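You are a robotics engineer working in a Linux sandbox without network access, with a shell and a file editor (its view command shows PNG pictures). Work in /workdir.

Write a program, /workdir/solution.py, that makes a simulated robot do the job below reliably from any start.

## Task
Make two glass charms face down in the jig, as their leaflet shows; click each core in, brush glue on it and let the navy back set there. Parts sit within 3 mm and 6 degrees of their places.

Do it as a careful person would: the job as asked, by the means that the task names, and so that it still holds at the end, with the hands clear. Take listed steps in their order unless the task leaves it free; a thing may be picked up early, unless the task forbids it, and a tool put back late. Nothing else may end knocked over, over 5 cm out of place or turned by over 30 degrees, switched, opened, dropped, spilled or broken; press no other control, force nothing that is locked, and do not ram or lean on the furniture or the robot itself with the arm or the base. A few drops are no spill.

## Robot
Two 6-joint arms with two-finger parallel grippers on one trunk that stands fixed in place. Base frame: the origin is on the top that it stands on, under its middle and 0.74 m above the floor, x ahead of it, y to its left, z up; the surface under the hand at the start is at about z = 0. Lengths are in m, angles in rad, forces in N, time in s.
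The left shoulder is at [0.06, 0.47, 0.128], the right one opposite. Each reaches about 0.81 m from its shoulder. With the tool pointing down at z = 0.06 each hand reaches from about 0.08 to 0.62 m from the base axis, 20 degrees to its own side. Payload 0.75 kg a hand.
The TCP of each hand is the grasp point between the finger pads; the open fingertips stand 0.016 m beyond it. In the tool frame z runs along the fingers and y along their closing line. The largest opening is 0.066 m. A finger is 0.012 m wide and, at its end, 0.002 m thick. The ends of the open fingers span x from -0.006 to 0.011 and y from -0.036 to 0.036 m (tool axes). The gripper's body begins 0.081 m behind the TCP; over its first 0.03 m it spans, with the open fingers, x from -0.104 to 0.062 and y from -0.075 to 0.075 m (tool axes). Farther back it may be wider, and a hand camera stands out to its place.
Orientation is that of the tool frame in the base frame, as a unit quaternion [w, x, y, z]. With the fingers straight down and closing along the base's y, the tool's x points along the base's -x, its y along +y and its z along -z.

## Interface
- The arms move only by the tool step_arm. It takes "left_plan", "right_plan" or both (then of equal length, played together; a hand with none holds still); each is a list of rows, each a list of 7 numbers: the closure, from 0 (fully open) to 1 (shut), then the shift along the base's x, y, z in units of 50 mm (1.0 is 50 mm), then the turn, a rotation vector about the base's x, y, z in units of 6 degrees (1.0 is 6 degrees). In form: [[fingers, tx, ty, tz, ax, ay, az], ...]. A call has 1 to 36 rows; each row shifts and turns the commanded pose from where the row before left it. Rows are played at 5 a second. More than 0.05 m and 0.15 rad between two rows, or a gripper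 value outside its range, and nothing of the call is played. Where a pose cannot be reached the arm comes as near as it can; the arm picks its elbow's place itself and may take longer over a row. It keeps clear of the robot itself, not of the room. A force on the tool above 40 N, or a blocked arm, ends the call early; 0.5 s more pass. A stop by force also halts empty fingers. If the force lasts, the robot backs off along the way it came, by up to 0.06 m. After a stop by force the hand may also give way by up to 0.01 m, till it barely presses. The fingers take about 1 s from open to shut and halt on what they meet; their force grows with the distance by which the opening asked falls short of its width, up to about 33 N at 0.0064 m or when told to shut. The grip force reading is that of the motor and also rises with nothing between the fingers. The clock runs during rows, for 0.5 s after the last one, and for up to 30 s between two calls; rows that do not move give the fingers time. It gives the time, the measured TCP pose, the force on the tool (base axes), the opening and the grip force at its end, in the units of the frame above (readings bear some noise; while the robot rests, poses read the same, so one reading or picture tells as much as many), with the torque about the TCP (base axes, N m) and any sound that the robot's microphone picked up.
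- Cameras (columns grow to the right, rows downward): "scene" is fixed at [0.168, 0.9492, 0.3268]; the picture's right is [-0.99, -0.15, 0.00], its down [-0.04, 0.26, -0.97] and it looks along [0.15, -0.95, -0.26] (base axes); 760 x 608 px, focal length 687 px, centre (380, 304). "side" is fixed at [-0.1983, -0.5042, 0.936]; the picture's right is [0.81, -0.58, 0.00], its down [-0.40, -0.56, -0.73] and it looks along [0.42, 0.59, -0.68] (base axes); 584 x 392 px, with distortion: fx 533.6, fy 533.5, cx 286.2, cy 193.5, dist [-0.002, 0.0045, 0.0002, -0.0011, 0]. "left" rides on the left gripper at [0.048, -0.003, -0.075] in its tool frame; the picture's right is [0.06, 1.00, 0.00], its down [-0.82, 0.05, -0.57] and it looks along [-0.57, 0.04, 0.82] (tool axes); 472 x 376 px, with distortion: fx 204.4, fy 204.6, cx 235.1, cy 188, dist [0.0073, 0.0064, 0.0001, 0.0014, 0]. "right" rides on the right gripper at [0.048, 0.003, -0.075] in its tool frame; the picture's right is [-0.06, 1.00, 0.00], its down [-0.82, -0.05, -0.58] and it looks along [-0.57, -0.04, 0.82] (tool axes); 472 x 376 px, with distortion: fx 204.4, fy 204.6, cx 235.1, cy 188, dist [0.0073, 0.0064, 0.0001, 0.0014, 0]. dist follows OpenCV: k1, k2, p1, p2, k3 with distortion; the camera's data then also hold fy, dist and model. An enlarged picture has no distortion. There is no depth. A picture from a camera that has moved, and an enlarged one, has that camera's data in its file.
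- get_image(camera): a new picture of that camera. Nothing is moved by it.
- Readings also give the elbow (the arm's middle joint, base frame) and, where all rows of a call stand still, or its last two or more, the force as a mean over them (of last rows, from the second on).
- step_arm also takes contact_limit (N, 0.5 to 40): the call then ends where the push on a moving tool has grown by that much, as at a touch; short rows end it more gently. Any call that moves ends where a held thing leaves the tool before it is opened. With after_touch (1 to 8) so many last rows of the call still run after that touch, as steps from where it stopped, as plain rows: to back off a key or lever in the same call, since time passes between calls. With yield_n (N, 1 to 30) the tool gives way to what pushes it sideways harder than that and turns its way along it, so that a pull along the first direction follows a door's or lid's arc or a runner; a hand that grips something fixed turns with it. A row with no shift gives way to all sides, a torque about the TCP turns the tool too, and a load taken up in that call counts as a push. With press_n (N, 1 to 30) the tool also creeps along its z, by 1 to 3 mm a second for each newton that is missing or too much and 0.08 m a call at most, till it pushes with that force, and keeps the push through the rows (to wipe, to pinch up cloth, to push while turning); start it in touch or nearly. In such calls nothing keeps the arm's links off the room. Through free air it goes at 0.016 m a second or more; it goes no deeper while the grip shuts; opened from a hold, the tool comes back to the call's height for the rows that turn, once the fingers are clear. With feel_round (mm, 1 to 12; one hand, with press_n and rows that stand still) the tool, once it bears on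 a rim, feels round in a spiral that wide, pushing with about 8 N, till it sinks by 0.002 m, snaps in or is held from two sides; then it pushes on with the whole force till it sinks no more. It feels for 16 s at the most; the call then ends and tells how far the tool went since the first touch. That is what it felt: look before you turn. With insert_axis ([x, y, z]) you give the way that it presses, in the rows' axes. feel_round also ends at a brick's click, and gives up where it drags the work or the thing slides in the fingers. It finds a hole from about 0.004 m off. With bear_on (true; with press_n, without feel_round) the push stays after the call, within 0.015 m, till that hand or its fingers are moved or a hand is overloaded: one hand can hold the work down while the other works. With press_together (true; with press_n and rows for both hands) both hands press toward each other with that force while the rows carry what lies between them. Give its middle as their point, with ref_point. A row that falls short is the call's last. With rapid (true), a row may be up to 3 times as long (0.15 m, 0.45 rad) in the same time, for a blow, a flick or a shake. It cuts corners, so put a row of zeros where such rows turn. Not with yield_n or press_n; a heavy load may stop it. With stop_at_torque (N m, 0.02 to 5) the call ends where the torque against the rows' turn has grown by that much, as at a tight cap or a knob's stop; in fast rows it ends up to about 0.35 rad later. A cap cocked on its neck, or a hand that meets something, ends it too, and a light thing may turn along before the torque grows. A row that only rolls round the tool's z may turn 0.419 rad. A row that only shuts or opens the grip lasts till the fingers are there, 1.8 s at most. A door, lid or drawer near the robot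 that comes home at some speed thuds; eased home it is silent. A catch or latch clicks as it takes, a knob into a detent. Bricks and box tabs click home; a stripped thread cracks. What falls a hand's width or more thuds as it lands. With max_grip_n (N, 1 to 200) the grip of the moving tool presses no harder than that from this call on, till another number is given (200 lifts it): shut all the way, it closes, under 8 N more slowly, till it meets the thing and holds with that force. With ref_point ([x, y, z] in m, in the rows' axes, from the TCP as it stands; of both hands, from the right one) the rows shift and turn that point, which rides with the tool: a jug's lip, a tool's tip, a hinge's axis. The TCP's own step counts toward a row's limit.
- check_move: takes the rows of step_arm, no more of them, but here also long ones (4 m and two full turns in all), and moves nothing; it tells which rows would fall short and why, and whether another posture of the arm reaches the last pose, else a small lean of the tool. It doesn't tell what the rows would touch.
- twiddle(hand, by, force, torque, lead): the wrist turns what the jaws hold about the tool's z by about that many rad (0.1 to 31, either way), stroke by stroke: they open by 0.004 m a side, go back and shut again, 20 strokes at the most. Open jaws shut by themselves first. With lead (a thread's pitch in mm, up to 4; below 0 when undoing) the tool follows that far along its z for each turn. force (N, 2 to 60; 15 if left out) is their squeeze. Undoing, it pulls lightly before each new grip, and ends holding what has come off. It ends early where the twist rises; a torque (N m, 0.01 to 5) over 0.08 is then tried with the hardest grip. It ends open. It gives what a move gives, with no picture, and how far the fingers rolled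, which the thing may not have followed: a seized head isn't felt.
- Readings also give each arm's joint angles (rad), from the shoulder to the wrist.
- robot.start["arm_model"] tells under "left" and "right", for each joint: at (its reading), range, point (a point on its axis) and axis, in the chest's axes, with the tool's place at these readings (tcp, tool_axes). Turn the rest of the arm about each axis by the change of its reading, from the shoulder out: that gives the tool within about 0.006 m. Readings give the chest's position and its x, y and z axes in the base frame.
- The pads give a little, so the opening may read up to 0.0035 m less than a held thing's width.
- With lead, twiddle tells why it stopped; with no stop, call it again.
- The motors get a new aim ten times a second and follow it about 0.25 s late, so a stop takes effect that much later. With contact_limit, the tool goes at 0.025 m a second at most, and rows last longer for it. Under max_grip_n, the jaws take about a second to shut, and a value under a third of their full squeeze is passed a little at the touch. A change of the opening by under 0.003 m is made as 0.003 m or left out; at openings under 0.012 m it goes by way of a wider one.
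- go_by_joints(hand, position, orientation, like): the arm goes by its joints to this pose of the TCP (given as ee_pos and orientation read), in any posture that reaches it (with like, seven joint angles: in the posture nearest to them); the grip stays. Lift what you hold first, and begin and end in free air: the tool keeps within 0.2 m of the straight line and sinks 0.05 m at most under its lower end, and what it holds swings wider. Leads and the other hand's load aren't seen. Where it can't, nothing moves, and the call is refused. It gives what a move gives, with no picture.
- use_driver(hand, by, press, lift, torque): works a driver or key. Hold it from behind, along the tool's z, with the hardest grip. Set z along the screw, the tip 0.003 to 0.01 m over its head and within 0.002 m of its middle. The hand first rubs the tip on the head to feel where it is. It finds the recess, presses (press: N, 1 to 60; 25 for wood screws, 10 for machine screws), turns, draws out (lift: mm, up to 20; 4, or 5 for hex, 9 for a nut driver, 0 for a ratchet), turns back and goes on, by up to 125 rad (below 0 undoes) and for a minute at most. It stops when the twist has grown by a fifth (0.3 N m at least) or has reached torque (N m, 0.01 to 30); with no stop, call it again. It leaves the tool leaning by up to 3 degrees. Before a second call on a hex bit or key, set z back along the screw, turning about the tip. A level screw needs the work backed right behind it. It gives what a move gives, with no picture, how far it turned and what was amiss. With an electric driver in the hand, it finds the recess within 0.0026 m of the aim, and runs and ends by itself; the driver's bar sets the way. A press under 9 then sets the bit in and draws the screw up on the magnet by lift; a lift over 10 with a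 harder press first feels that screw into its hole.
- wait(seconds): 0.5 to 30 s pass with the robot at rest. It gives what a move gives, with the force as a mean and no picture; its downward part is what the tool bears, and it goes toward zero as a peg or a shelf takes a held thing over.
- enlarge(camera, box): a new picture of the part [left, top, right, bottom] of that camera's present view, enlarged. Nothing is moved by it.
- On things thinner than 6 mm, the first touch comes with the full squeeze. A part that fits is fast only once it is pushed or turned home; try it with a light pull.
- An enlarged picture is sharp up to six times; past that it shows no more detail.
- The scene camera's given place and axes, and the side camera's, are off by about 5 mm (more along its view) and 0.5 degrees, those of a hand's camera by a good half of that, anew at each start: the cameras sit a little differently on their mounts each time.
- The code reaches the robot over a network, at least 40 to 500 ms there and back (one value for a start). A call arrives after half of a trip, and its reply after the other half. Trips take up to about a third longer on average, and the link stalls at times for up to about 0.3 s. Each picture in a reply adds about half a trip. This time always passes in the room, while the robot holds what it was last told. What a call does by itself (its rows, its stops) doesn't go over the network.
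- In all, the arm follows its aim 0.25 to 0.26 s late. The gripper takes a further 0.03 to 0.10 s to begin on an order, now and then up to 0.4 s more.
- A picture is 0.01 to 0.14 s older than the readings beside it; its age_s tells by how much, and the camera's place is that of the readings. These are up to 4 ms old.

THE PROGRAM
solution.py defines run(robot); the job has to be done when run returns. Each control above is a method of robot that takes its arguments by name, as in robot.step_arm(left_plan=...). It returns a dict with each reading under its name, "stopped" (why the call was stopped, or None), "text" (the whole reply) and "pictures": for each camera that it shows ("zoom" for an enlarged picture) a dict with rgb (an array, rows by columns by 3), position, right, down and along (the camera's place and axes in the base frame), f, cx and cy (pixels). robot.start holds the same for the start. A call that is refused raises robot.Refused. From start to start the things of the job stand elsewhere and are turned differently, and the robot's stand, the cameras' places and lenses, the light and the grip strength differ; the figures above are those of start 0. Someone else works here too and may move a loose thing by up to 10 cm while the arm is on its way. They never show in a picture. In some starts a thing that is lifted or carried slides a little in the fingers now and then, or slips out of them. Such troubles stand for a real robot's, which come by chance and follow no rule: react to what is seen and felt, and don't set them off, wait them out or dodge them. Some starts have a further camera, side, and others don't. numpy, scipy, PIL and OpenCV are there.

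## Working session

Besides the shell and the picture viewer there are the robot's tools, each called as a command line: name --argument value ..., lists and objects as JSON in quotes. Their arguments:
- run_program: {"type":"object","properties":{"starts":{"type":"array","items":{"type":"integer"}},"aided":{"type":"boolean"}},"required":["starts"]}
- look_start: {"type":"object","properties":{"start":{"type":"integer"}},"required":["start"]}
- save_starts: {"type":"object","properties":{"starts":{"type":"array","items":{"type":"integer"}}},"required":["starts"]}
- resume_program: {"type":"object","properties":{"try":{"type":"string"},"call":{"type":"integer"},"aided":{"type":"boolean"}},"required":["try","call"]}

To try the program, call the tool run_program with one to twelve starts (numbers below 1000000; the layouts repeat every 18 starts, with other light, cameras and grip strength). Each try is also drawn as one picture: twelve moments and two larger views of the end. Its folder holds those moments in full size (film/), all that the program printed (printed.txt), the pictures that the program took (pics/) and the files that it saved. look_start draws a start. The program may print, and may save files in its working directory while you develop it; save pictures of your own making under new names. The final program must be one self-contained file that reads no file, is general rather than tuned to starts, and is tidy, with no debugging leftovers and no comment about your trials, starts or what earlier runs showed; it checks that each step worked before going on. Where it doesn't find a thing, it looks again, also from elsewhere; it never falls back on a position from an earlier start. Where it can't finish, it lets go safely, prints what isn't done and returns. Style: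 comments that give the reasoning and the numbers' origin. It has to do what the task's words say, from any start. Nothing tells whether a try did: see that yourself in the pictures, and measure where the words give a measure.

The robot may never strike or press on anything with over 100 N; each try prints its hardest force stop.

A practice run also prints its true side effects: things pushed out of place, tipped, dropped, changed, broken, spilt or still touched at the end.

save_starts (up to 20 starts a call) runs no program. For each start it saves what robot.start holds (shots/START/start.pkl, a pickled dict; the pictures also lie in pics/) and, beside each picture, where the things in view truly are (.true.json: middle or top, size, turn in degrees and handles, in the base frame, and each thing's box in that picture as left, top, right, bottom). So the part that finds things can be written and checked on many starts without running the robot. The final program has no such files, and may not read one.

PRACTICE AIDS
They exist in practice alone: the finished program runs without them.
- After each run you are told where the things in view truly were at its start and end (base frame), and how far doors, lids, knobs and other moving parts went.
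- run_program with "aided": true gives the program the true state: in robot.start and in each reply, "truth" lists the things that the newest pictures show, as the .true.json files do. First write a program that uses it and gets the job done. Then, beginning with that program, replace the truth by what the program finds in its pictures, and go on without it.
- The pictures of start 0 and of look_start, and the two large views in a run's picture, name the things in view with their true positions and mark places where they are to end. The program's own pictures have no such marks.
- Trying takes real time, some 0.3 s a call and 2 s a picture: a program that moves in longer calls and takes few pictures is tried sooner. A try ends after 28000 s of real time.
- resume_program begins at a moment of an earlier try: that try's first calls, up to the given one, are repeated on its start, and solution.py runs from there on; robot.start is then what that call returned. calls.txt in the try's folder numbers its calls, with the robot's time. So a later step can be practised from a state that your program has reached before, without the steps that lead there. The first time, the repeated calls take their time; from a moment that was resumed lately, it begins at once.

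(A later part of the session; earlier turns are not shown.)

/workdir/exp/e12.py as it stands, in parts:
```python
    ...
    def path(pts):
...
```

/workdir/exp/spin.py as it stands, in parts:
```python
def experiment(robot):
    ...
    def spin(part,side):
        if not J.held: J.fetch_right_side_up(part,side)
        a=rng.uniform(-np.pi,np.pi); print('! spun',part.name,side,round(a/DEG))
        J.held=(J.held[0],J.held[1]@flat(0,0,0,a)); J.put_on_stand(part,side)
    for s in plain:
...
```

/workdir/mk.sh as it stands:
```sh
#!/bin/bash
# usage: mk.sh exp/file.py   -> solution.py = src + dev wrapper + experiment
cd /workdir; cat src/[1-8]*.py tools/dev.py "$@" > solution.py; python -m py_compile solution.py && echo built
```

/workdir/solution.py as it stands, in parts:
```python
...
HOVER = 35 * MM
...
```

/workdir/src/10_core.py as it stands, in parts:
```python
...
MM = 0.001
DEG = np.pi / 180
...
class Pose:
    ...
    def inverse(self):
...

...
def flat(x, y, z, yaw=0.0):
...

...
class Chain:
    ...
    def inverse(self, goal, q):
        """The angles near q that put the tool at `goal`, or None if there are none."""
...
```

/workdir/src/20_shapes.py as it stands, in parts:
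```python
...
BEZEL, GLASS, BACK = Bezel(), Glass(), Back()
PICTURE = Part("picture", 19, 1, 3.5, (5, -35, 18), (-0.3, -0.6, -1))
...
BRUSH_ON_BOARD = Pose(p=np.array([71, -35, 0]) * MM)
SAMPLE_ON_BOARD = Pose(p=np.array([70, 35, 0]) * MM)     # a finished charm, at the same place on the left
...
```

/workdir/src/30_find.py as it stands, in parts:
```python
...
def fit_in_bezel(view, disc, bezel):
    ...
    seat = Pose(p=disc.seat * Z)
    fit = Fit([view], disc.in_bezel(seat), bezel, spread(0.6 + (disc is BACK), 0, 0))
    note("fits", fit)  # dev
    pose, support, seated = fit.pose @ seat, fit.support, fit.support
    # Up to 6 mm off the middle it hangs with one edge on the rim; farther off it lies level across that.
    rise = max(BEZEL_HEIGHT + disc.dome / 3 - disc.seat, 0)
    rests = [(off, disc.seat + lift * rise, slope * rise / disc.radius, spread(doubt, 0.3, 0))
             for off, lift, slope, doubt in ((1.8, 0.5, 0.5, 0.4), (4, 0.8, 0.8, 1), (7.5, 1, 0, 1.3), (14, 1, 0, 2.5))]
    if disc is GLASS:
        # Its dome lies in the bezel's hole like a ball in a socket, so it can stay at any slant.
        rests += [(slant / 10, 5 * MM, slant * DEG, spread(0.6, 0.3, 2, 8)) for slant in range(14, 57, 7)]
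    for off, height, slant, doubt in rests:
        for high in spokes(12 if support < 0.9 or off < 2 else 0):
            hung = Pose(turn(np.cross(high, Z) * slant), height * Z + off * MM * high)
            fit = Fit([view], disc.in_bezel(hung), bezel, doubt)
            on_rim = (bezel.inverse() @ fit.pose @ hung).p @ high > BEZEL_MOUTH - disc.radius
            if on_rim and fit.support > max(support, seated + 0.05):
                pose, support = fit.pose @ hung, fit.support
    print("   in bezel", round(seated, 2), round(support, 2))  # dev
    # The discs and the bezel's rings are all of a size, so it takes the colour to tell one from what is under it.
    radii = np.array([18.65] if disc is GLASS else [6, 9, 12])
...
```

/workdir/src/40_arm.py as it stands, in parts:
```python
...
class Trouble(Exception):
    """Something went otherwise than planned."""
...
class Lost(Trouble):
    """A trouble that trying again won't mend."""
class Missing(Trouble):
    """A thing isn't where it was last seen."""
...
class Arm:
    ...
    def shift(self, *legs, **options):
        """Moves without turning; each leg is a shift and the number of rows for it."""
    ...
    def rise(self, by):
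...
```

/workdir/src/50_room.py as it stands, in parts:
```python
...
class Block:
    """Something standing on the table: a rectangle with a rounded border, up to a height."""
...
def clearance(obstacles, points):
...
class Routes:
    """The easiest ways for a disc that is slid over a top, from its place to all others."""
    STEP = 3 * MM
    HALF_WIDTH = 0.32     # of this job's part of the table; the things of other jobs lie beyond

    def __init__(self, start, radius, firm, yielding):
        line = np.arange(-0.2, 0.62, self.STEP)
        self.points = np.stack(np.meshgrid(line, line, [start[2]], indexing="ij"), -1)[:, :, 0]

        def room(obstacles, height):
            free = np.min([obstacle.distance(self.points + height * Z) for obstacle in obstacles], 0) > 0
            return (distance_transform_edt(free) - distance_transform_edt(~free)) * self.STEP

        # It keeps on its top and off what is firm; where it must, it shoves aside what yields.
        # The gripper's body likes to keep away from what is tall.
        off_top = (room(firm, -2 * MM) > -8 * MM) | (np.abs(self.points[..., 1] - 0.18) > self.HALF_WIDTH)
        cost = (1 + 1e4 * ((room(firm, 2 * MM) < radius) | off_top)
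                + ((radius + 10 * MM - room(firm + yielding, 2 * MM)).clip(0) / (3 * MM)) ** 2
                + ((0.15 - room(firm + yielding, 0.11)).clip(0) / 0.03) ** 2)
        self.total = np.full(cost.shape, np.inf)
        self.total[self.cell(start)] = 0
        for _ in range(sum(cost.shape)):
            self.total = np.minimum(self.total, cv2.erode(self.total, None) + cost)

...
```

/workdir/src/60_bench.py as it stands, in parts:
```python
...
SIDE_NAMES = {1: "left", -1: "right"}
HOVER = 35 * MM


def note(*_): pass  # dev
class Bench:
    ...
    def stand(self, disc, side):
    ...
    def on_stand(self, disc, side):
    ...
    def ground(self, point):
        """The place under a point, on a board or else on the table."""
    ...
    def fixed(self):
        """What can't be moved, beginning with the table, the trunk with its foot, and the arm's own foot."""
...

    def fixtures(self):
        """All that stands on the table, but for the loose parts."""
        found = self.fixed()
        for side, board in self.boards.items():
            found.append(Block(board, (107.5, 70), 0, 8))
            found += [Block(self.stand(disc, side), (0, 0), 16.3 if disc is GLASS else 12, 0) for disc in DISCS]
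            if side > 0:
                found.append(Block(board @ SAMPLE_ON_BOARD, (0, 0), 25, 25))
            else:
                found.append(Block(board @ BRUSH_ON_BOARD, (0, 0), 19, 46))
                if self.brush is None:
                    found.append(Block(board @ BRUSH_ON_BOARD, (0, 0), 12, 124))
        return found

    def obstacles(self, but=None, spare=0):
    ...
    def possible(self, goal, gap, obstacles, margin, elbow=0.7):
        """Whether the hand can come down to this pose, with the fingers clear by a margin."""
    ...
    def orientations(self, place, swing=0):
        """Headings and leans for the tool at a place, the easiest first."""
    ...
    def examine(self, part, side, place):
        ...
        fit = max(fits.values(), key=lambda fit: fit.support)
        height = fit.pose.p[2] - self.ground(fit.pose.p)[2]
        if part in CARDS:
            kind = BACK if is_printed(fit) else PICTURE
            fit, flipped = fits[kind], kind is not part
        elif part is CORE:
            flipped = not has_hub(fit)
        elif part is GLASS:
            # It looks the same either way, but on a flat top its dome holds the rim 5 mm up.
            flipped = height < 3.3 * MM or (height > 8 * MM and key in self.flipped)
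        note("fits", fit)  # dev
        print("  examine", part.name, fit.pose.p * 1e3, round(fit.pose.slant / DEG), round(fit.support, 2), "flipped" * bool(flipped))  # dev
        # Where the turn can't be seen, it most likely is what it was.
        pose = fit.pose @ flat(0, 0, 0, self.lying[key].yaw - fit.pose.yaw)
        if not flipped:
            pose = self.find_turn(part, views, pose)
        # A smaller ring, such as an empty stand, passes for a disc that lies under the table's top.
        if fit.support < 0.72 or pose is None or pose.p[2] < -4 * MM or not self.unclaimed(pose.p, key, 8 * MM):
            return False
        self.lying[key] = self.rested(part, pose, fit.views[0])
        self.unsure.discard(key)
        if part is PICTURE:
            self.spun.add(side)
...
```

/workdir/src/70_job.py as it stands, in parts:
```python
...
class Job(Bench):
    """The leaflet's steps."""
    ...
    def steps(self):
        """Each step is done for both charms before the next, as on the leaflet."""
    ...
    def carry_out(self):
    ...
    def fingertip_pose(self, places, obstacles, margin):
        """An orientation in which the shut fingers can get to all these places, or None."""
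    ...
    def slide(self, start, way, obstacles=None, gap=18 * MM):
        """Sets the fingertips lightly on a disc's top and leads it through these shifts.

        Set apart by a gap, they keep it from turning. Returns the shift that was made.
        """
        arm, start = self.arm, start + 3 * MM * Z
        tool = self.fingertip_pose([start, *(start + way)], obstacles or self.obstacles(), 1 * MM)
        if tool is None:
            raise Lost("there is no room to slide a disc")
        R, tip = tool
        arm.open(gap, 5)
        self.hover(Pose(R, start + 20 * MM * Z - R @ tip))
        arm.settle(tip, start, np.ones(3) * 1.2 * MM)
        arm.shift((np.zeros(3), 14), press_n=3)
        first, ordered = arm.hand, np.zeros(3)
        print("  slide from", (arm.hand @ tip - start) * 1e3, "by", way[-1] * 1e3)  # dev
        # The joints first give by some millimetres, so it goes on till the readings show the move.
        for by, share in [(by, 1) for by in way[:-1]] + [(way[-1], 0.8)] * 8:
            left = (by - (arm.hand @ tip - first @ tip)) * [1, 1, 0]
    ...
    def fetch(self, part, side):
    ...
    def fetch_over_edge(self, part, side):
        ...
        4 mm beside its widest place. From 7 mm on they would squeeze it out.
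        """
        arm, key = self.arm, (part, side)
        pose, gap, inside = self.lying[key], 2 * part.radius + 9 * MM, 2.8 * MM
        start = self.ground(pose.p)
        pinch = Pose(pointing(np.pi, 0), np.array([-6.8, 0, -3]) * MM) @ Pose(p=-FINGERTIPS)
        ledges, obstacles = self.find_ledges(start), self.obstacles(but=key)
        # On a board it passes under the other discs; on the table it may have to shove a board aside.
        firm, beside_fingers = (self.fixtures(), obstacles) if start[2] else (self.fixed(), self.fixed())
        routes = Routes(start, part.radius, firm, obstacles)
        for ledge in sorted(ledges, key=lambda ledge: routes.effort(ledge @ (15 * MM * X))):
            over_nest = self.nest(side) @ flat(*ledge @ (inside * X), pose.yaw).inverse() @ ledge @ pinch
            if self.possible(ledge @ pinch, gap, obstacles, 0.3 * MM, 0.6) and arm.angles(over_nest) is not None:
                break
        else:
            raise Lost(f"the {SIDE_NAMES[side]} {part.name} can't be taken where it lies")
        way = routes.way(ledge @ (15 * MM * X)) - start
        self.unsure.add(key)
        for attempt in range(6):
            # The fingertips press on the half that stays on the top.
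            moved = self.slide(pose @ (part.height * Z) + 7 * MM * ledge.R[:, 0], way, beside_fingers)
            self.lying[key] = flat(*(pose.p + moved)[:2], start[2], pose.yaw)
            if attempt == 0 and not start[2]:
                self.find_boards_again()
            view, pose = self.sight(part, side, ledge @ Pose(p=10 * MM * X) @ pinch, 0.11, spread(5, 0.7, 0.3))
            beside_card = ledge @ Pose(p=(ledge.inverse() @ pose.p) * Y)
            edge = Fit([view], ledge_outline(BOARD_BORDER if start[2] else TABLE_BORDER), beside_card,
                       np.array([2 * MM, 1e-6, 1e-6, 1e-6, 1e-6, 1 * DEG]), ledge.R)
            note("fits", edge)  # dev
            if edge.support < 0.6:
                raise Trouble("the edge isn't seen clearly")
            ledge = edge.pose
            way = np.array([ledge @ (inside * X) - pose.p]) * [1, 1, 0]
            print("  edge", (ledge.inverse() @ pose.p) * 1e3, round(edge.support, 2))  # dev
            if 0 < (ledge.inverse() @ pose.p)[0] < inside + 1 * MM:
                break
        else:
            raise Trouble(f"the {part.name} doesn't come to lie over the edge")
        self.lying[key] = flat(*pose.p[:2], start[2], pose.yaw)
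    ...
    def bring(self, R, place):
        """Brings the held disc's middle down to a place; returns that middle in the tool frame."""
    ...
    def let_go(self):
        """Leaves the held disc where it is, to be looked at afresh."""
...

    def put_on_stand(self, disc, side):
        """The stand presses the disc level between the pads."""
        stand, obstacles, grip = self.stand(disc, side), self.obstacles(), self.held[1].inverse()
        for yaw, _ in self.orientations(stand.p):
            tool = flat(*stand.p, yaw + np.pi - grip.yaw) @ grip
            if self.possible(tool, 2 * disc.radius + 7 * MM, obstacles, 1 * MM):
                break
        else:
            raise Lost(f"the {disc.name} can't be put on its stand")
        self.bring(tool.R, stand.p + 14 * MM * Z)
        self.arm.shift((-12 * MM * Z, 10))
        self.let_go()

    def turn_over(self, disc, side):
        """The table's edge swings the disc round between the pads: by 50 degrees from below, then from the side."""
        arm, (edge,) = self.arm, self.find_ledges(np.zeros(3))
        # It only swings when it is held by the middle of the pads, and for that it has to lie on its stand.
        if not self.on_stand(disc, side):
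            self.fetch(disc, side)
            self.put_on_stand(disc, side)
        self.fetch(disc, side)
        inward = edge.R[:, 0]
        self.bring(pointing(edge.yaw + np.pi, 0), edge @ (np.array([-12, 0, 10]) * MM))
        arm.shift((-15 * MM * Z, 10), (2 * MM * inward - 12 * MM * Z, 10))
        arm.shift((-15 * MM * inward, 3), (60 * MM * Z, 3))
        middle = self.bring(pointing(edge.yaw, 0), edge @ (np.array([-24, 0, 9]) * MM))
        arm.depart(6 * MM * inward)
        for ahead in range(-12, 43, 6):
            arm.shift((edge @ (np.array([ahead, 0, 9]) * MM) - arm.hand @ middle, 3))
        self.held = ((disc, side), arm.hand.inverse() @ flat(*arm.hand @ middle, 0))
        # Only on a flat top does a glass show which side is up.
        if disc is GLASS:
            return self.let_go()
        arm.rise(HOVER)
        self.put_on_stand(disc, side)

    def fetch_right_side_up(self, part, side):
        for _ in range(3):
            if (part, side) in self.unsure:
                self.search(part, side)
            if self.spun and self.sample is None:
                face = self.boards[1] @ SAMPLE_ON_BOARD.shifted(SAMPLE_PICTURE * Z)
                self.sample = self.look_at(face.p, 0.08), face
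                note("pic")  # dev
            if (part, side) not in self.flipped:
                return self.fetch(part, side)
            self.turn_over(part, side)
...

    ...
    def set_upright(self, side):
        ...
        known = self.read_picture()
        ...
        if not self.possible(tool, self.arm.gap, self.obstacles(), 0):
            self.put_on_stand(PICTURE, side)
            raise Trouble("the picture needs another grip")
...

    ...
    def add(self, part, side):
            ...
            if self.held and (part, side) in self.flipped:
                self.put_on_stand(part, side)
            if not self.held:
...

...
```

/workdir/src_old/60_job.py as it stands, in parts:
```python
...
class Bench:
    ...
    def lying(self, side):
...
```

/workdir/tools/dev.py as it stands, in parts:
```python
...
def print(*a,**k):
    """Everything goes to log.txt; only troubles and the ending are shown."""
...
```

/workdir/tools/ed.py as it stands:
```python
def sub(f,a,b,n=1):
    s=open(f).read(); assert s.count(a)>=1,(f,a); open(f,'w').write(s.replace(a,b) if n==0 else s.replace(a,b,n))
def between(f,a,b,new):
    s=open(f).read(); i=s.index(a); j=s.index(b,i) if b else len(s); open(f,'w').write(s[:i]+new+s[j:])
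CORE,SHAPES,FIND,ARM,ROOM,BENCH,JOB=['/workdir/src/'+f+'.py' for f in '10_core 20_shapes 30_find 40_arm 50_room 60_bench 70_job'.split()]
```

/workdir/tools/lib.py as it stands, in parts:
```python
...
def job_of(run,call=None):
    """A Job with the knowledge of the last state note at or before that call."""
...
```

```bash
cd /workdir && cp -r src src_bak6 && cat > tools/e_fix88.py <<'EOF'
from ed import *
# 1. the edge
sub(JOB,'''                       np.array([2 * MM, 1e-6, 1e-6, 1e-6, 1e-6, 1 * DEG]), ledge.R)''','''                       np.array([4 * MM, 1e-6, 1e-6, 1e-6, 1e-6, 1 * DEG]), ledge.R)''')
sub(JOB,'raise Trouble("the edge isn\'t seen clearly")','raise Missing("the edge isn\'t where it was")')
# 2. the glass
sub(BENCH,'''            # It looks the same either way, but on a flat top its dome holds the rim 5 mm up.
            flipped = height < 3.3 * MM or (height > 8 * MM and key in self.flipped)
''','''            # It looks the same either way, but on a flat top its dome holds the rim 5 mm up.
            # Elsewhere it counts as upside down, unless it has stayed on its stand.
            if height < 8 * MM and fit.pose.slant < 8 * DEG:
                flipped = height < DOME_DOWN
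            else:
                flipped = key in self.flipped or np.linalg.norm(fit.pose.p - self.stand(part, side).p) > 8 * MM
''')
sub(BENCH,'HOVER = 35 * MM\n','HOVER = 35 * MM\nDOME_DOWN = 3.3 * MM     # a glass whose rim lies higher than this over a flat top is the right way up\n')
between(JOB,'    def put_on_stand(self','    def turn_over','''    def put_down(self, place):
        """Puts the held disc on a place, which presses it level between the pads."""
        disc, obstacles, grip = self.held[0][0], self.obstacles(), self.held[1].inverse()
        for yaw, _ in self.orientations(place):
            tool = flat(*place, yaw + np.pi - grip.yaw) @ grip
            if self.possible(tool, 2 * disc.radius + 7 * MM, obstacles, 1 * MM):
                break
        else:
            raise Lost(f"the {disc.name} can't be put down")
        self.bring(tool.R, place + 14 * MM * Z)
        self.arm.shift((-12 * MM * Z, 10))
        self.let_go()

    def put_on_stand(self):
        self.put_down(self.stand(*self.held[0]).p)

''')
sub(JOB,'''        # It only swings when it is held by the middle of the pads, and for that it has to lie on its stand.
        if not self.on_stand(disc, side):
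            self.fetch(disc, side)
            self.put_on_stand(disc, side)
''','''        if not self.on_stand(disc, side):
            pose = self.lying[disc, side]
            self.fetch(disc, side)
            # Only on a flat top does a glass show which side is up.
            if disc is GLASS and (pose.slant > 8 * DEG or pose.p[2] - self.ground(pose.p)[2] > DOME_DOWN):
                return self.put_down(edge @ (60 * MM * X + disc.dome * Z))
            # It only swings when it is held by the middle of the pads, and for that it has to lie on its stand.
            self.put_on_stand()
''')
sub(JOB,'''        # Only on a flat top does a glass show which side is up.
        if disc is GLASS:
            return self.let_go()
        arm.rise(HOVER)
        self.put_on_stand(disc, side)
''','''        if disc is GLASS:
            return self.let_go()
        arm.rise(HOVER)
        self.put_on_stand()
''')
sub(JOB,'self.put_on_stand(PICTURE, side)','self.put_on_stand()')
sub(JOB,'self.put_on_stand(part, side)','self.put_on_stand()')
sub(JOB,'''    def fetch_right_side_up(self, part, side):
        for _ in range(3):''','''    def fetch_right_side_up(self, part, side):
        for _ in range(5):''')
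# 3. legs
sub(ROOM,'HALF_WIDTH = 0.32     # of this job\'s part of the table; the things of other jobs lie beyond','MIDDLE, HALF_WIDTH = 0.19, 0.31     # of this job\'s part of the table; the things of other jobs lie beyond')
sub(ROOM,'self.points[..., 1] - 0.18)','self.points[..., 1] - self.MIDDLE)')
sub(BENCH,'''            if side > 0:
                found.append(Block(board @ SAMPLE_ON_BOARD, (0, 0), 25, 25))
            else:
                found.append(Block(board @ BRUSH_ON_BOARD, (0, 0), 19, 46))
                if self.brush is None:
                    found.append(Block(board @ BRUSH_ON_BOARD, (0, 0), 12, 124))
        return found
''','''            found += [Block(board @ SAMPLE_ON_BOARD, (0, 0), 25, 25)] if side > 0 else self.holder()
        return found
''')
sub(BENCH,'''    def fixtures(self):''','''    def holder(self):
        """The brush's holder, and the brush while it stands in that."""
        pose = self.boards[-1] @ BRUSH_ON_BOARD
        return [Block(pose, (0, 0), 19, 46)] + [Block(pose, (0, 0), 12, 124)] * (self.brush is None)

    def fixtures(self):''')
sub(JOB,'''        firm, beside_fingers = (self.fixtures(), obstacles) if start[2] else (self.fixed(), self.fixed())
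''','''        firm = self.fixtures() if start[2] else self.fixed()
        beside_fingers = obstacles if start[2] else firm + self.holder()
''')
sub(JOB,'''            # The fingertips press on the half that stays on the top.
            moved = self.slide(pose @ (part.height * Z) + 7 * MM * ledge.R[:, 0], way, beside_fingers)
            self.lying[key] = flat(*(pose.p + moved)[:2], start[2], pose.yaw)
''','''            # The fingertips press on the half that stays on the top.
            moved = self.slide(pose @ (part.height * Z) + 7 * MM * ledge.R[:, 0], way, beside_fingers)
            self.lying[key] = flat(*(pose.p + moved)[:2], start[2], pose.yaw)
            if np.linalg.norm(moved - way[-1]) > 10 * MM:
                raise Missing(f"the {part.name} has only come part of the way to the edge")
''')
sub(JOB,'''        Set apart by a gap, they keep it from turning. Returns the shift that was made.
        """
        arm, start = self.arm, start + 3 * MM * Z
        tool = self.fingertip_pose([start, *(start + way)], obstacles or self.obstacles(), 1 * MM)
        if tool is None:
            raise Lost("there is no room to slide a disc")
        R, tip = tool
''','''        Set apart by a gap, they keep it from turning. They keep their orientation too, so a
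        long way may have to be cut short. Returns the shift that was made.
        """
        arm, start, obstacles = self.arm, start + 3 * MM * Z, obstacles or self.obstacles()
        while not (tool := self.fingertip_pose([start, *(start + way)], obstacles, 1 * MM)):
            way = way[:len(way) * 3 // 4]
            if len(way) == 0:
                raise Lost("there is no room to slide a disc")
        R, tip = tool
''')
EOF
python tools/e_fix88.py && sed -i 's/J.put_on_stand(part,side)/J.put_on_stand()/' exp/spin.py && grep -n "put_on_stand" src/*.py exp/*.py | head -20; python --version; cat tools/dev.py; cat exp/flip.py exp/f9.py
```

```text
src/70_job.py:391:    def put_on_stand(self):
src/70_job.py:404:            self.put_on_stand()
src/70_job.py:418:        self.put_on_stand()
src/70_job.py:464:            self.put_on_stand()
src/70_job.py:622:                self.put_on_stand()
exp/show.py:10:        J.put_on_stand(PICTURE,side)
exp/spin.py:6:        J.held=(J.held[0],J.held[1]@flat(0,0,0,a)); J.put_on_stand()
Python 3.13.15


import pickle, time, traceback
np.set_printoptions(linewidth=200,suppress=True,precision=2)
class Rec:
    def __init__(s,robot): s._r=robot; s.start=robot.start; s.Refused=robot.Refused; s.log=[('start',{},robot.start)]; s.notes=[]
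    def __getattr__(s,name):
        def f(**k):
            r=getattr(s._r,name)(**k); s.log.append((name,k,r)); return r
        return f
    def save(s):
        out=[]
        for n,k,r in s.log:
            r=dict(r); r['pictures']={c:{**p,'rgb':cv2.imencode('.png',np.asarray(p['rgb']))[1]} for c,p in r.get('pictures',{}).items() if n!='start' or c=='left'}; out.append((n,k,r))
        pickle.dump(out,open('log.pkl','wb')); pickle.dump(s.notes,open('notes.pkl','wb'))
REC=[]; _print=print; LINES=[]
def print(*a,**k):
    """Everything goes to log.txt; only troubles and the ending are shown."""
    line=' '.join(map(str,a)); LINES.append('%3d %s'%(len(REC[0].log)-1 if REC else 0,line))
    if line.startswith(('Trouble','Not done','!','Done')): _print(LINES[-1][:230])
def run(robot):
    rec=Rec(robot); REC[:]=[rec]; LINES[:]=[]
    try: experiment(rec)
    except Exception: print('!',traceback.format_exc()[-200:]); LINES.append(traceback.format_exc())
    finally: rec.save(); open('log.txt','w').write('\n'.join(LINES)+'\n')
def state_of(J):
    P=lambda p:None if p is None else (p.R.tolist(),p.p.tolist())
    return dict(cal=next(n for n in REC[0].notes if n[0]=='cal')[1].tolist(),jig=P(J.jig),leaflet=P(J.leaflet),boards={s:P(b) for s,b in J.boards.items()},call=len(REC[0].log)-1,
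        lying={(k[0].name,k[1]):P(p) for k,p in J.lying.items()},unsure=[(k[0].name,k[1]) for k in J.unsure],flipped=[(k[0].name,k[1]) for k in J.flipped],stacks={s:len(v) for s,v in J.stacks.items()},closure=J.arm.closure,slack=J.arm.slack.tolist(),
        held=J.held and ((J.held[0][0].name,J.held[0][1]),P(J.held[1])),prints={k.name:v.round(5).tolist() for k,v in J.prints.items()},spun=list(J.spun),brush=P(J.brush),taken=P(J.taken_at),letgo=P(J.let_go_at))
def truth_text(T): return ' '.join('%s(%d,%d y%d t%d z%d)'%(t['name'][:3],round(t['centre'][0]*1e3),round(t['centre'][1]*1e3),t['yaw'],t['tilt'],round(t['foot_top_z'][1]*1e3)) for t in T)
def note(tag,*a):
    rec=REC[0]; i=len(rec.log)-1
    if tag=='cal': rec.notes.append((tag,)+a); print('cal',a[0]*1e3)
    elif tag in('state','trouble'):
        if any(n[0]=='cal' for n in rec.notes): rec.notes.append(('state',state_of(a[0])))
    elif tag=='fits':
        rec.notes.append((i,tag,[(m.view.pixels(f.pose.inverse()@c,m.points),f.on_edge[-len(m.points):]) for f in a if hasattr(f,'on_edge') for m,c in zip(f.matches[-1:],f.cameras[-1:])]))
    else:
        rec.notes.append((i,tag)+a)
        if tag in('pick','lay','stroke'): print('  ',tag,*[x*1e3 for x in a])
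        if tag=='held': print('   held',a[0]*1e3,round(a[1][1]/DEG,1),round(a[2],2))
        if tag=='nest': print('   nest',a[0]*1e3,round(a[1],2),a[2][:2]*1e3,round(a[3],2))
        if tag=='inspect':
            print('   inspect tab',round(a[4]/DEG),round(a[5],2),'TRUE',truth_text([t for t in rec.log[-1][2].get('truth',[]) if np.hypot(*(np.array(t['centre'])-a[3])[:2])<.025]))
def tell(name):
    print('   T',truth_text([t for t in REC[0].log[-1][2].get('truth',[]) if name in t['name']]))
def restore(J,S):
    P=lambda p:None if p is None else Pose(np.array(p[0]),p[1]); parts={p.name:p for p in [BEZEL]+DISCS}
    J.arm.model.set(np.array(S['cal'])); J.arm.closure=S['closure']; J.arm.slack=np.array(S['slack'])
    J.jig=P(S['jig']); J.leaflet=P(S['leaflet']); J.boards={s:P(b) for s,b in S['boards'].items()}
    J.stacks={s:([BEZEL]+DISCS)[:n] for s,n in S['stacks'].items()}
    J.lying={(parts[k[0]],k[1]):P(p) for k,p in S['lying'].items()}; J.unsure={(parts[k[0]],k[1]) for k in S['unsure']}
    J.flipped={(parts[k[0]],k[1]) for k in S.get('flipped',[])}
    J.held=S['held'] and ((parts[S['held'][0][0]],S['held'][0][1]),P(S['held'][1])); J.brush=P(S['brush']); J.prints={parts[k]:np.array(v) for k,v in S.get('prints',{}).items()}; J.spun=set(S.get('spun',[])); J.taken_at=P(S['taken']); J.let_go_at=P(S.get('letgo'))
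def experiment(robot):
    J=resumed(robot); arm=J.arm
    if arm.hand.p[2]<.06: arm.rise(HOVER)
    edge=J.find_ledges(np.zeros(3))[0]; inward=edge.R[:,0]
    def see(key,tag):
        arm.look(arm.hand@FINGERTIPS,.08); note('pic'); T=[t for t in robot.log[-1][2]['truth'] if key in t['name']]
        if not T: print('!',tag,'unseen'); return
        t=min(T,key=lambda t:np.linalg.norm(np.array(t['centre'])-arm.hand@FINGERTIPS))
        print('!',key,tag,'tilt',t['tilt'],'off',((np.array(t['centre'])-arm.hand@FINGERTIPS)*1e3).round(),'tip',(edge.inverse()@(arm.hand@FINGERTIPS)*1e3).round(),'gap %.1f'%(arm.gap*1e3))
    for part,key in PARTS:
        side=1; J.fetch(part,side); mid=J.held[1]@(part.height/2*Z); see(key,'held')
        try:
            R=pointing(edge.yaw+np.pi,0); at=edge@(np.array([-12,0,10])*MM)
            J.hover(Pose(R,at+HOVER*Z-R@mid)); arm.settle(mid,at,np.ones(3)*1.5*MM)
            arm.shift((-15*MM*Z,10)); see(key,'down')
            arm.shift((-12*MM*Z+2*MM*inward,10)); see(key,'down2')
            arm.shift((-15*MM*inward,3),(60*MM*Z,3)); 
            R=pointing(edge.yaw,0); at=edge@(np.array([-24,0,9])*MM)
            J.hover(Pose(R,at+HOVER*Z-R@mid)); arm.settle(mid,at,np.ones(3)*1.5*MM); see(key,'turned')
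            arm.depart(6*MM*inward)
            for x in range(-12,25,6):
                arm.shift((edge@(np.array([x,0,9])*MM)-arm.hand@mid,3))
                if x in(0,24): see(key,'in%d'%x)
            arm.rise(HOVER)
            stand=J.stand(part,side); R=pointing(arm.outward(stand.p),0)
            J.hover(Pose(R,stand.p+HOVER*Z-R@mid)); arm.settle(mid,stand.p+14*MM*Z,np.ones(3)*1.2*MM)
            arm.shift((-12*MM*Z,10)); see(key,'stand'); arm.open(45*MM,1); J.held=None; J.lying[part,side]=stand; arm.rise(HOVER); arm.open(); see(key,'end')
        except Trouble as t: print('!',t); J.held=None; arm.open(); arm.rise(HOVER)
def experiment(robot):
    J=resumed(robot); arm=J.arm; J.held=None; part=BACK; key=(BACK,1); arm.closure=0; st,tr=helpers(J); J.lying.pop(key,None)
    ledge=flat(-.09475,.2449,0); J.table_edge=ledge; J.lying[key]=flat(-.0911,.2449,0)
    tool=Pose(pointing(np.pi,0),np.array([-.093,.2449,0]))@Pose(p=-FINGERTIPS)
    for k in range(7):
        pose=J.lying[key]; moved=J.slide(pose.p+np.array([8,0,1])*MM,np.array([[-1.3*MM,0,0]])); J.lying[key]=pose.shifted(moved)
        view,pose=J.sight(part,1,tool,.11,spread(2,.7,.3))
        edge=Fit([view],ledge_outline,ledge@Pose(p=(ledge.inverse()@pose.p)*Y),np.array([2*MM,1e-6,1e-6,1e-6,1e-6,1*DEG]),ledge.R)
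        print('! inside %.2f moved %.2f'%((edge.pose.inverse()@pose.p)[0]*1e3,moved[0]*1e3),round(pose.slant/DEG,1),tr())
```

```bash
cd /workdir && grep -h "examine glass" runs/*/log.txt 2>/dev/null | awk '{$1="";print}' | sort | uniq | awk '{ if ($NF=="flipped") s=$(NF-1); else s=$NF; if (s>=0.72) print }' | head -70; cat tools/mkres.py; cat exp/_head.py
```

```text
 examine glass [-61.56 234.12 7.28] 1 0.95
 examine glass [176.18 352.88 18.43] 1 1.0 flipped
 examine glass [188.87 -43.24 20.79] 3 0.99
 examine glass [201.29 432.84 -2.38] 0 0.61 [0.47 0.36 0.05 0.76]
 examine glass [206.86 447.96 20.53] 1 0.99 [0.4 0.01 0.04 0.9 ]
 examine glass [207.98 456.7 20.97] 1 1.0 [0.44 0.05 0.05 1.2 ]
 examine glass [232.71 47.89 6.36] 5 0.95 [0.09 0.1 0.02 0.7 ]
 examine glass [270.09 12.83 21.86] 24 0.61 [0.11 0.25 0.02 1.08]
 examine glass [279.56 119.55 24.16] 12 0.87 [0.12 0.12 0.02 0.74]
 examine glass [280.93 286.28 16.33] 21 0.97
 examine glass [289.16 119.32 25.93] 27 0.78
 examine glass [289.16 119.55 26.14] 28 0.8
 examine glass [289.18 196.7 22.83] 5 0.88
 examine glass [289.48 119.15 25.81] 28 0.78
 examine glass [289.51 119.49 25.92] 28 0.78
 examine glass [289.56 196.73 22.25] 5 0.85
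 examine glass [289.92 197.01 19.94] 4 0.81
 examine glass [291.43 118.41 5.27] 3 0.88
 examine glass [291.85 200.74 13.91] 9 0.74
 examine glass [294.67 120.22 4.87] 2 0.96
 examine glass [303.55 322.23 12.66] 1 0.94 [0.16 0.06 0.01 0.97]
 examine glass [310.25 381.87 20.17] 2 0.86
 examine glass [311.26 -78.17 18.78] 2 0.76
 examine glass [340.5 413.63 25.6 ] 31 0.79
 examine glass [340.55 413.9 25.36] 33 0.74
 examine glass [340.57 413.71 25.59] 32 0.8
 examine glass [340.66 413.69 25.61] 30 0.78
 examine glass [340.77 413.53 26.03] 1 0.85
 examine glass [340.83 413.61 25.65] 1 0.86
 examine glass [340.9 441.09 20.19] 9 0.76 [0.11 0.7 0.09 0.6 ]
 examine glass [341.54 206.16 26.39] 28 0.78
 examine glass [341.63 206.36 26.35] 28 0.77
 examine glass [341.93 206.17 26.44] 29 0.79
 examine glass [342.78 205.54 22.06] 34 0.74
 examine glass [343.08 120.13 4.74] 2 0.74
 examine glass [346.43 122.61 6.21] 1 0.81
 examine glass [353.31 401.24 25.75] 31 0.81
 examine glass [363.89 297.38 19.31] 5 0.77
 examine glass [369.58 403.33 26.65] 33 0.74
 examine glass [369.89 403.43 25.63] 4 0.83
 examine glass [370.6 407.07 25.71] 32 0.81
 examine glass [371.39 368.01 21.53] 12 0.74
 examine glass [395.84 114.35 1.02] 1 0.94 flipped
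 examine glass [396.03 115.11 0.98] 0 0.93 flipped
 examine glass [397.79 115.09 1.06] 1 0.94 flipped
# usage: mkres.py run call exp.py : solution.py that resumes with the knowledge of the last state note at or before that call
from lib import *
run=sys.argv[1]; call=int(sys.argv[2]); log=load('runs/'+run); N=notes('runs/'+run); st=log[0][2]
SS=[n[1] for n in N if n[0]=='state']; print('states at',[s['call'] for s in SS])
S=[s for s in SS if s['call']<=call][-1]
pic={k:(np.asarray(v).tolist() if k!='rgb' else None) for k,v in st['pictures']['left'].items()}
head={'arm_model':st['arm_model'],'chest position':st['chest position'],'pictures':{'left':pic}}
txt=f'''
STATE={S!r}
HEAD={head!r}
def resumed(robot):
    HEAD['pictures']['left']['rgb']=np.zeros((376,472,3),np.uint8)
    r=robot.start if 'left_ee_pos' in robot.start else robot._r.wait(seconds=.5)
    robot.start={{**r,**HEAD}}; robot.log[0]=('start',{{}},robot.start)
    J=Job(robot); restore(J,STATE)
    robot.notes+=[('cal',np.array(STATE['cal']),J.jig.R,J.jig.p)]
    return J
'''
open('exp/_head.py','w').write(txt); os.system('./mk.sh exp/_head.py '+' '.join(sys.argv[3:]))
print('resume at call',S['call'],S['stacks'])

STATE={'cal': [-0.0015642251856811768, -0.0012584333408067864, -0.0014625443186526345, 0.0005162207769317503, -0.0007076603879501328, -0.0029171648233039275, 0.00331609423015753, -0.0016862384817486348, 0.0359469943234177, -0.034727990405634845, 0.000489009198432771, 0.00023766583577439278, -0.0026187983912145133, -0.0027837742168481884, -0.020310488390809622, -0.009262154217461975, -0.0001076659086519767, 0.00028851935462994053, -0.0009823034413481099, -0.00038153922276018077, 0.0002184089986482773, -0.0006488899106002964], 'jig': ([[0.9999571065562707, 0.009262021788519705, 0.0], [-0.009262021788519705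, 0.9999571065562707, 0.0], [0.0, 0.0, 1.0]], [0.28921622578315187, 0.15568951160919076, 0.0]), 'leaflet': ([[0.9993908270190958, 0.03489949670250097, 0.0], [-0.03489949670250097, 0.9993908270190958, 0.0], [0.0, 0.0, 1.0]], [0.4639999999999999, 0.05400000000000027, 0.0]), 'boards': {1: ([[0.9723020705583922, 0.23372779806403718, 2.8808761101339436e-10], [-0.23372779806403718, 0.9723020705583922, 9.62297868208168e-11], [-2.576166045087432e-10, -1.6089850394696182e-10, 1.0]], [0.2975857497917181, 0.349612202258338, -1.1276270683063751e-09]), -1: ([[0.9936058980583671, 0.11290402713644013, 4.714998809166515e-10], [-0.11290402713644013, 0.993605898058367, -1.6159417451629096e-10], [-4.8672969567728e-10, 1.0732668954142047e-10, 1.0]], [0.30949406401717755, -0.04207314019454776, -4.190752550064692e-09])}, 'call': 201, 'lying': {('picture', 1): ([[0.9723020705583922, 0.23372779806403718, 2.8808761101339436e-10], [-0.23372779806403718, 0.9723020705583922, 9.62297868208168e-11], [-2.576166045087432e-10, -1.6089850394696182e-10, 1.0]], [0.2942667872174543, 0.31441299080020624, 0.0179999988767163]), ('picture', -1): ([[0.9936058980583671, 0.11290402713644013, 4.714998809166515e-10], [-0.11290402713644013, 0.993605898058367, -1.6159417451629096e-10], [-4.8672969567728e-10, 1.0732668954142047e-10, 1.0]], [0.3184137344657318, -0.007861453901095806, 0.017999995810570237]), ('core', 1): ([[0.9723020705583922, 0.23372779806403718, 2.8808761101339436e-10], [-0.23372779806403718, 0.9723020705583922, 9.62297868208168e-11], [-2.576166045087432e-10, -1.6089850394696182e-10, 1.0]], [0.3106277330819369, 0.3824741357392937, 0.017999998865453403]), ('core', -1): ([[0.9936058980583671, 0.11290402713644013, 4.714998809166515e-10], [-0.11290402713644013, 0.993605898058367, -1.6159417451629096e-10],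 [-4.8672969567728e-10, 1.0732668954142047e-10, 1.0]], [0.310510452566181, -0.0774138667651815, 0.01799999580305737]), ('back', 1): ([[0.9723020705583922, 0.23372779806403718, 2.8808761101339436e-10], [-0.23372779806403718, 0.9723020705583922, 9.62297868208168e-11], [-2.576166045087432e-10, -1.6089850394696182e-10, 1.0]], [0.36427253629765854, 0.29758458933959553, 0.017999998858167904]), ('back', -1): ([[0.9936058980583671, 0.11290402713644013, 4.714998809166515e-10], [-0.11290402713644013, 0.993605898058367, -1.6159417451629096e-10], [-4.8672969567728e-10, 1.0732668954142047e-10, 1.0]], [0.3899533591259342, -0.015990543854919496, 0.0179999957755257]), ('glass', -1): ([[0.9999852441999911, 0.0054324379687272495, 0.0], [-0.0054324379687272495, 0.9999852441999911, 0.0], [0.0, 0.0, 1.0]], [0.29148774728103904, 0.11755259707801012, 0.0])}, 'unsure': [('glass', -1)], 'flipped': [], 'stacks': {1: 2, -1: 1}, 'closure': 0.0, 'slack': [0.0, 0.030068290411425287, 0.011564310077649813, 0.0, 0.006650541481122172, 0.0], 'held': None, 'flowers': None, 'brush': None, 'taken': ([[-0.35609544050362685, 0.9338105447126955, 0.03455291356610211], [0.9299631942409673, 0.35776246638562215, -0.0847022727133923], [-0.09145761099911408, 0.001970844756730588, -0.995807020040168]], [0.2316148189294132, -0.07086385728722007, 0.034322138358589264]), 'letgo': ([[0.9999852441999911, 0.0054324379687272495, 0.0], [-0.0054324379687272495, 0.9999852441999911, 0.0], [0.0, 0.0, 1.0]], [0.29148774728103904, 0.11755259707801012, 0.0])}
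HEAD={'arm_model': {'left': {'at': [-0.03543, -0.30892, 0.0, 1.78024, 0.00105, 1.6804, -0.0356], 'range': [[-3.05433, 3.05433], [-1.81514, 1.22173], [0.0, 0.0], [0.03491, 3.10669], [-3.05433, 3.05433], [-1.8326, 2.19911], [-3.05433, 3.05433]], 'point': [[0.06, 0.47, -0.048], [0.06, 0.47, 0.0], [0.06, 0.47, 0.0], [0.0256, 0.4688, 0.3039], [0.2245, 0.4758, 0.3238], [0.3239, 0.4794, 0.3337], [0.3228, 0.4792, 0.229]], 'axis': [[0.0, 0.0, -1.0], [-0.0355, 0.9994, 0.0], [0.0, 0.0, 0.0], [-0.0355, 0.9994, 0.0], [-0.9944, -0.0353, -0.0992], [-0.0354, 0.9994, -0.001], [0.0102, 0.0014, 0.9999]], 'slides': [False, False, False, False, False, False, False], 'tcp': [0.3219, 0.4791, 0.134], 'tool_axes': [[-1.0, -0.0005, 0.0094], [-0.0005, 1.0, -0.0014], [-0.0094, -0.0014, -1.0]]}, 'right': {'at': [0.00105, -0.0672, 0.0, 1.72892, 0.00122, 1.49173, -0.00367], 'range': [[-3.05433, 3.05433], [-1.81514, 1.22173], [0.0, 0.0], [0.03491, 3.10669], [-3.05433, 3.05433], [-1.8326, 2.19911], [-3.05433, 3.05433]], 'point': [[0.06, -0.47, -0.048], [0.06, -0.47, 0.0], [0.06, -0.47, 0.0], [0.0993, -0.47, 0.3034], [0.2985, -0.4698, 0.2852], [0.3981, -0.4697, 0.2761], [0.3968, -0.4695, 0.1714]], 'axis': [[0.0, 0.0, 1.0], [-0.001, 1.0, 0.0], [0.0, 0.0, 0.0], [-0.001, 1.0, 0.0], [0.9959, 0.001, -0.0909], [-0.0009, 1.0, 0.0011], [-0.0119, 0.0011, -0.9999]], 'slides': [False, False, False, False, False, False, False], 'tcp': [0.3958, -0.4694, 0.0764], 'tool_axes': [[-0.9999, -0.0038, 0.0111], [-0.0038, 1.0, 0.0012], [-0.0111, 0.0011, -0.9999]]}}, 'chest position': [-0.0001, -0.0001, 0.128], 'pictures': {'left': {'position': [0.275, 0.4765, 0.3383], 'right': [-0.0616, 0.9981, -0.0001], 'down': [0.8225, 0.0509, 0.5665], 'along': [0.5654, 0.0348, -0.8241], 'f': 204.4, 'cx': 235.1, 'cy': 188.0, 'fy': 204.6, 'dist':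 [0.0073, 0.0064, 0.0001, 0.0014, 0.0], 'model': 'radial', 'age_s': 0.037, 'rgb': None}}}
def resumed(robot):
    HEAD['pictures']['left']['rgb']=np.zeros((376,472,3),np.uint8)
    r=robot.start if 'left_ee_pos' in robot.start else robot._r.wait(seconds=.5)
    robot.start={**r,**HEAD}; robot.log[0]=('start',{},robot.start)
    J=Job(robot); restore(J,STATE)
    robot.notes+=[('cal',np.array(STATE['cal']),J.jig.R,J.jig.p)]
    return J
```

```bash
cd /workdir && cat > tools/legs2.py <<'EOF'
from lib import *
import time
J,log,V=job_of(sys.argv[1]); J.table_edge=flat(-.1,.236,0); J.stacks={1:[BEZEL,GLASS],-1:[BEZEL,GLASS]}
for k in list(J.lying):
    if k[0] in(BEZEL,GLASS): del J.lying[k]
key=(PICTURE,1); print({s:b.p for s,b in J.boards.items()},J.jig.p)
for start in([.234,.436,0],[.33,.48,0],[.41,.3,0],[.40,.16,0],[.30,-.15,0],[.43,0,0],[.2,.15,0],[.15,-.1,0]):
    start=np.array(start); J.lying[key]=flat(*start); obstacles=J.obstacles(but=key); firm=J.fixed()
    if clearance(obstacles[1:],start+2*MM*Z)<.019: print('skip',start); continue
    end=J.table_edge@(15*MM*X); out=[]; t=time.time()
    for leg in range(6):
        way=Routes(start,.019,firm,obstacles).way(end)-start; s=start+4*MM*Z+7*MM*X; n=len(way)
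        while not (tool:=J.fingertip_pose([s,*(s+way)],firm+J.holder(),1*MM)):
            way=way[:len(way)*3//4]
            if len(way)==0: break
        if not tool: out.append('LOST'); break
        out.append('%s %d/%d'%((start*1e3)[:2].round(),len(way),n)); start=start+way[-1]
        if len(way)==n: break
    print(out,round(time.time()-t))
EOF
python tools/legs2.py 087_start45; python tools/legs2.py 087_start35
```

```text
{1: array([0.26, 0.33, 0.  ]), -1: array([ 0.31, -0.03,  0.  ])} [0.29 0.16 0.  ]
['[234. 436.] 34/34'] 1
['[330. 480.] 42/42'] 6
['[410. 300.] 23/57', '[241. 433.] 34/34'] 50
['[400. 160.] 51/68', '[117. 301.] 17/17'] 40
['[ 300. -150.] 13/46', '[175. -68.] 33/33'] 10
skip [0.43 0.   0.  ]
['[200. 150.] 24/24'] 1
['[ 150. -100.] 36/36'] 1
{1: array([0.3 , 0.42, 0.  ]), -1: array([ 0.36, -0.05,  0.  ])} [0.3  0.17 0.  ]
skip [0.23 0.44 0.  ]
skip [0.33 0.48 0.  ]
['[410. 300.] 41/41'] 1
['[400. 160.] 45/45'] 1
['[ 300. -150.] 42/42'] 2
skip [0.43 0.   0.  ]
['[200. 150.] 24/24'] 1
['[ 150. -100.] 36/36'] 1
```

```bash
cd /workdir && python - <<'EOF'
import sys; sys.path.insert(0,'tools')
from ed import *
sub(BENCH,'if height < 8 * MM and fit.pose.slant < 8 * DEG:','if height < 9.5 * MM and fit.pose.slant < 8 * DEG:')
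EOF
cat > exp/lean.py <<'EOF'
def experiment(robot):
    J=Job(robot); plain=J.steps(); steps=[]
    def lean(side):
        if not J.held: J.fetch_right_side_up(GLASS,side)
        b=J.boards[side]; ob=J.obstacles()
        cands=[b@(np.array([x,y,0])*MM) for x,y in((-116,0),(-116,-side*35),(-40,side*79),(-40,-side*79),(-80,-side*79))]
        for c in cands:
            if clearance(J.fixed()[1:],c+3*MM*Z)>.04:
                print('! glass put at',(c*1e3).round()); J.put_down(c+13*MM*Z); return
    def far(side):
        if not J.held: J.fetch_right_side_up(PICTURE,side)
        ob=J.obstacles()
        for c in([.41,.3,0],[.40,.16,0],[.33,.48,0],[.30,-.15,0]):
            c=np.array(c)
            if clearance(ob[1:],c+2*MM*Z)>.032:
                print('! card put at',(c*1e3).round()); J.put_down(c+5*MM*Z); return
    for s in plain:
        if s[1]==J.add and s[2] is GLASS: steps.append(('lean',lean,s[3]))
        if s[1]==J.add and s[2] is PICTURE and s[3]==1: steps.append(('far',far,s[3]))
        steps.append(s)
        if s[0]=='laying the left picture': break
    J.steps=lambda:steps; J.carry_out()
    for l in list(LINES):
        if 'examine' in l or 'shown' in l: print('!',l)
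EOF
./mk.sh exp/lean.py
```

```text
built
```

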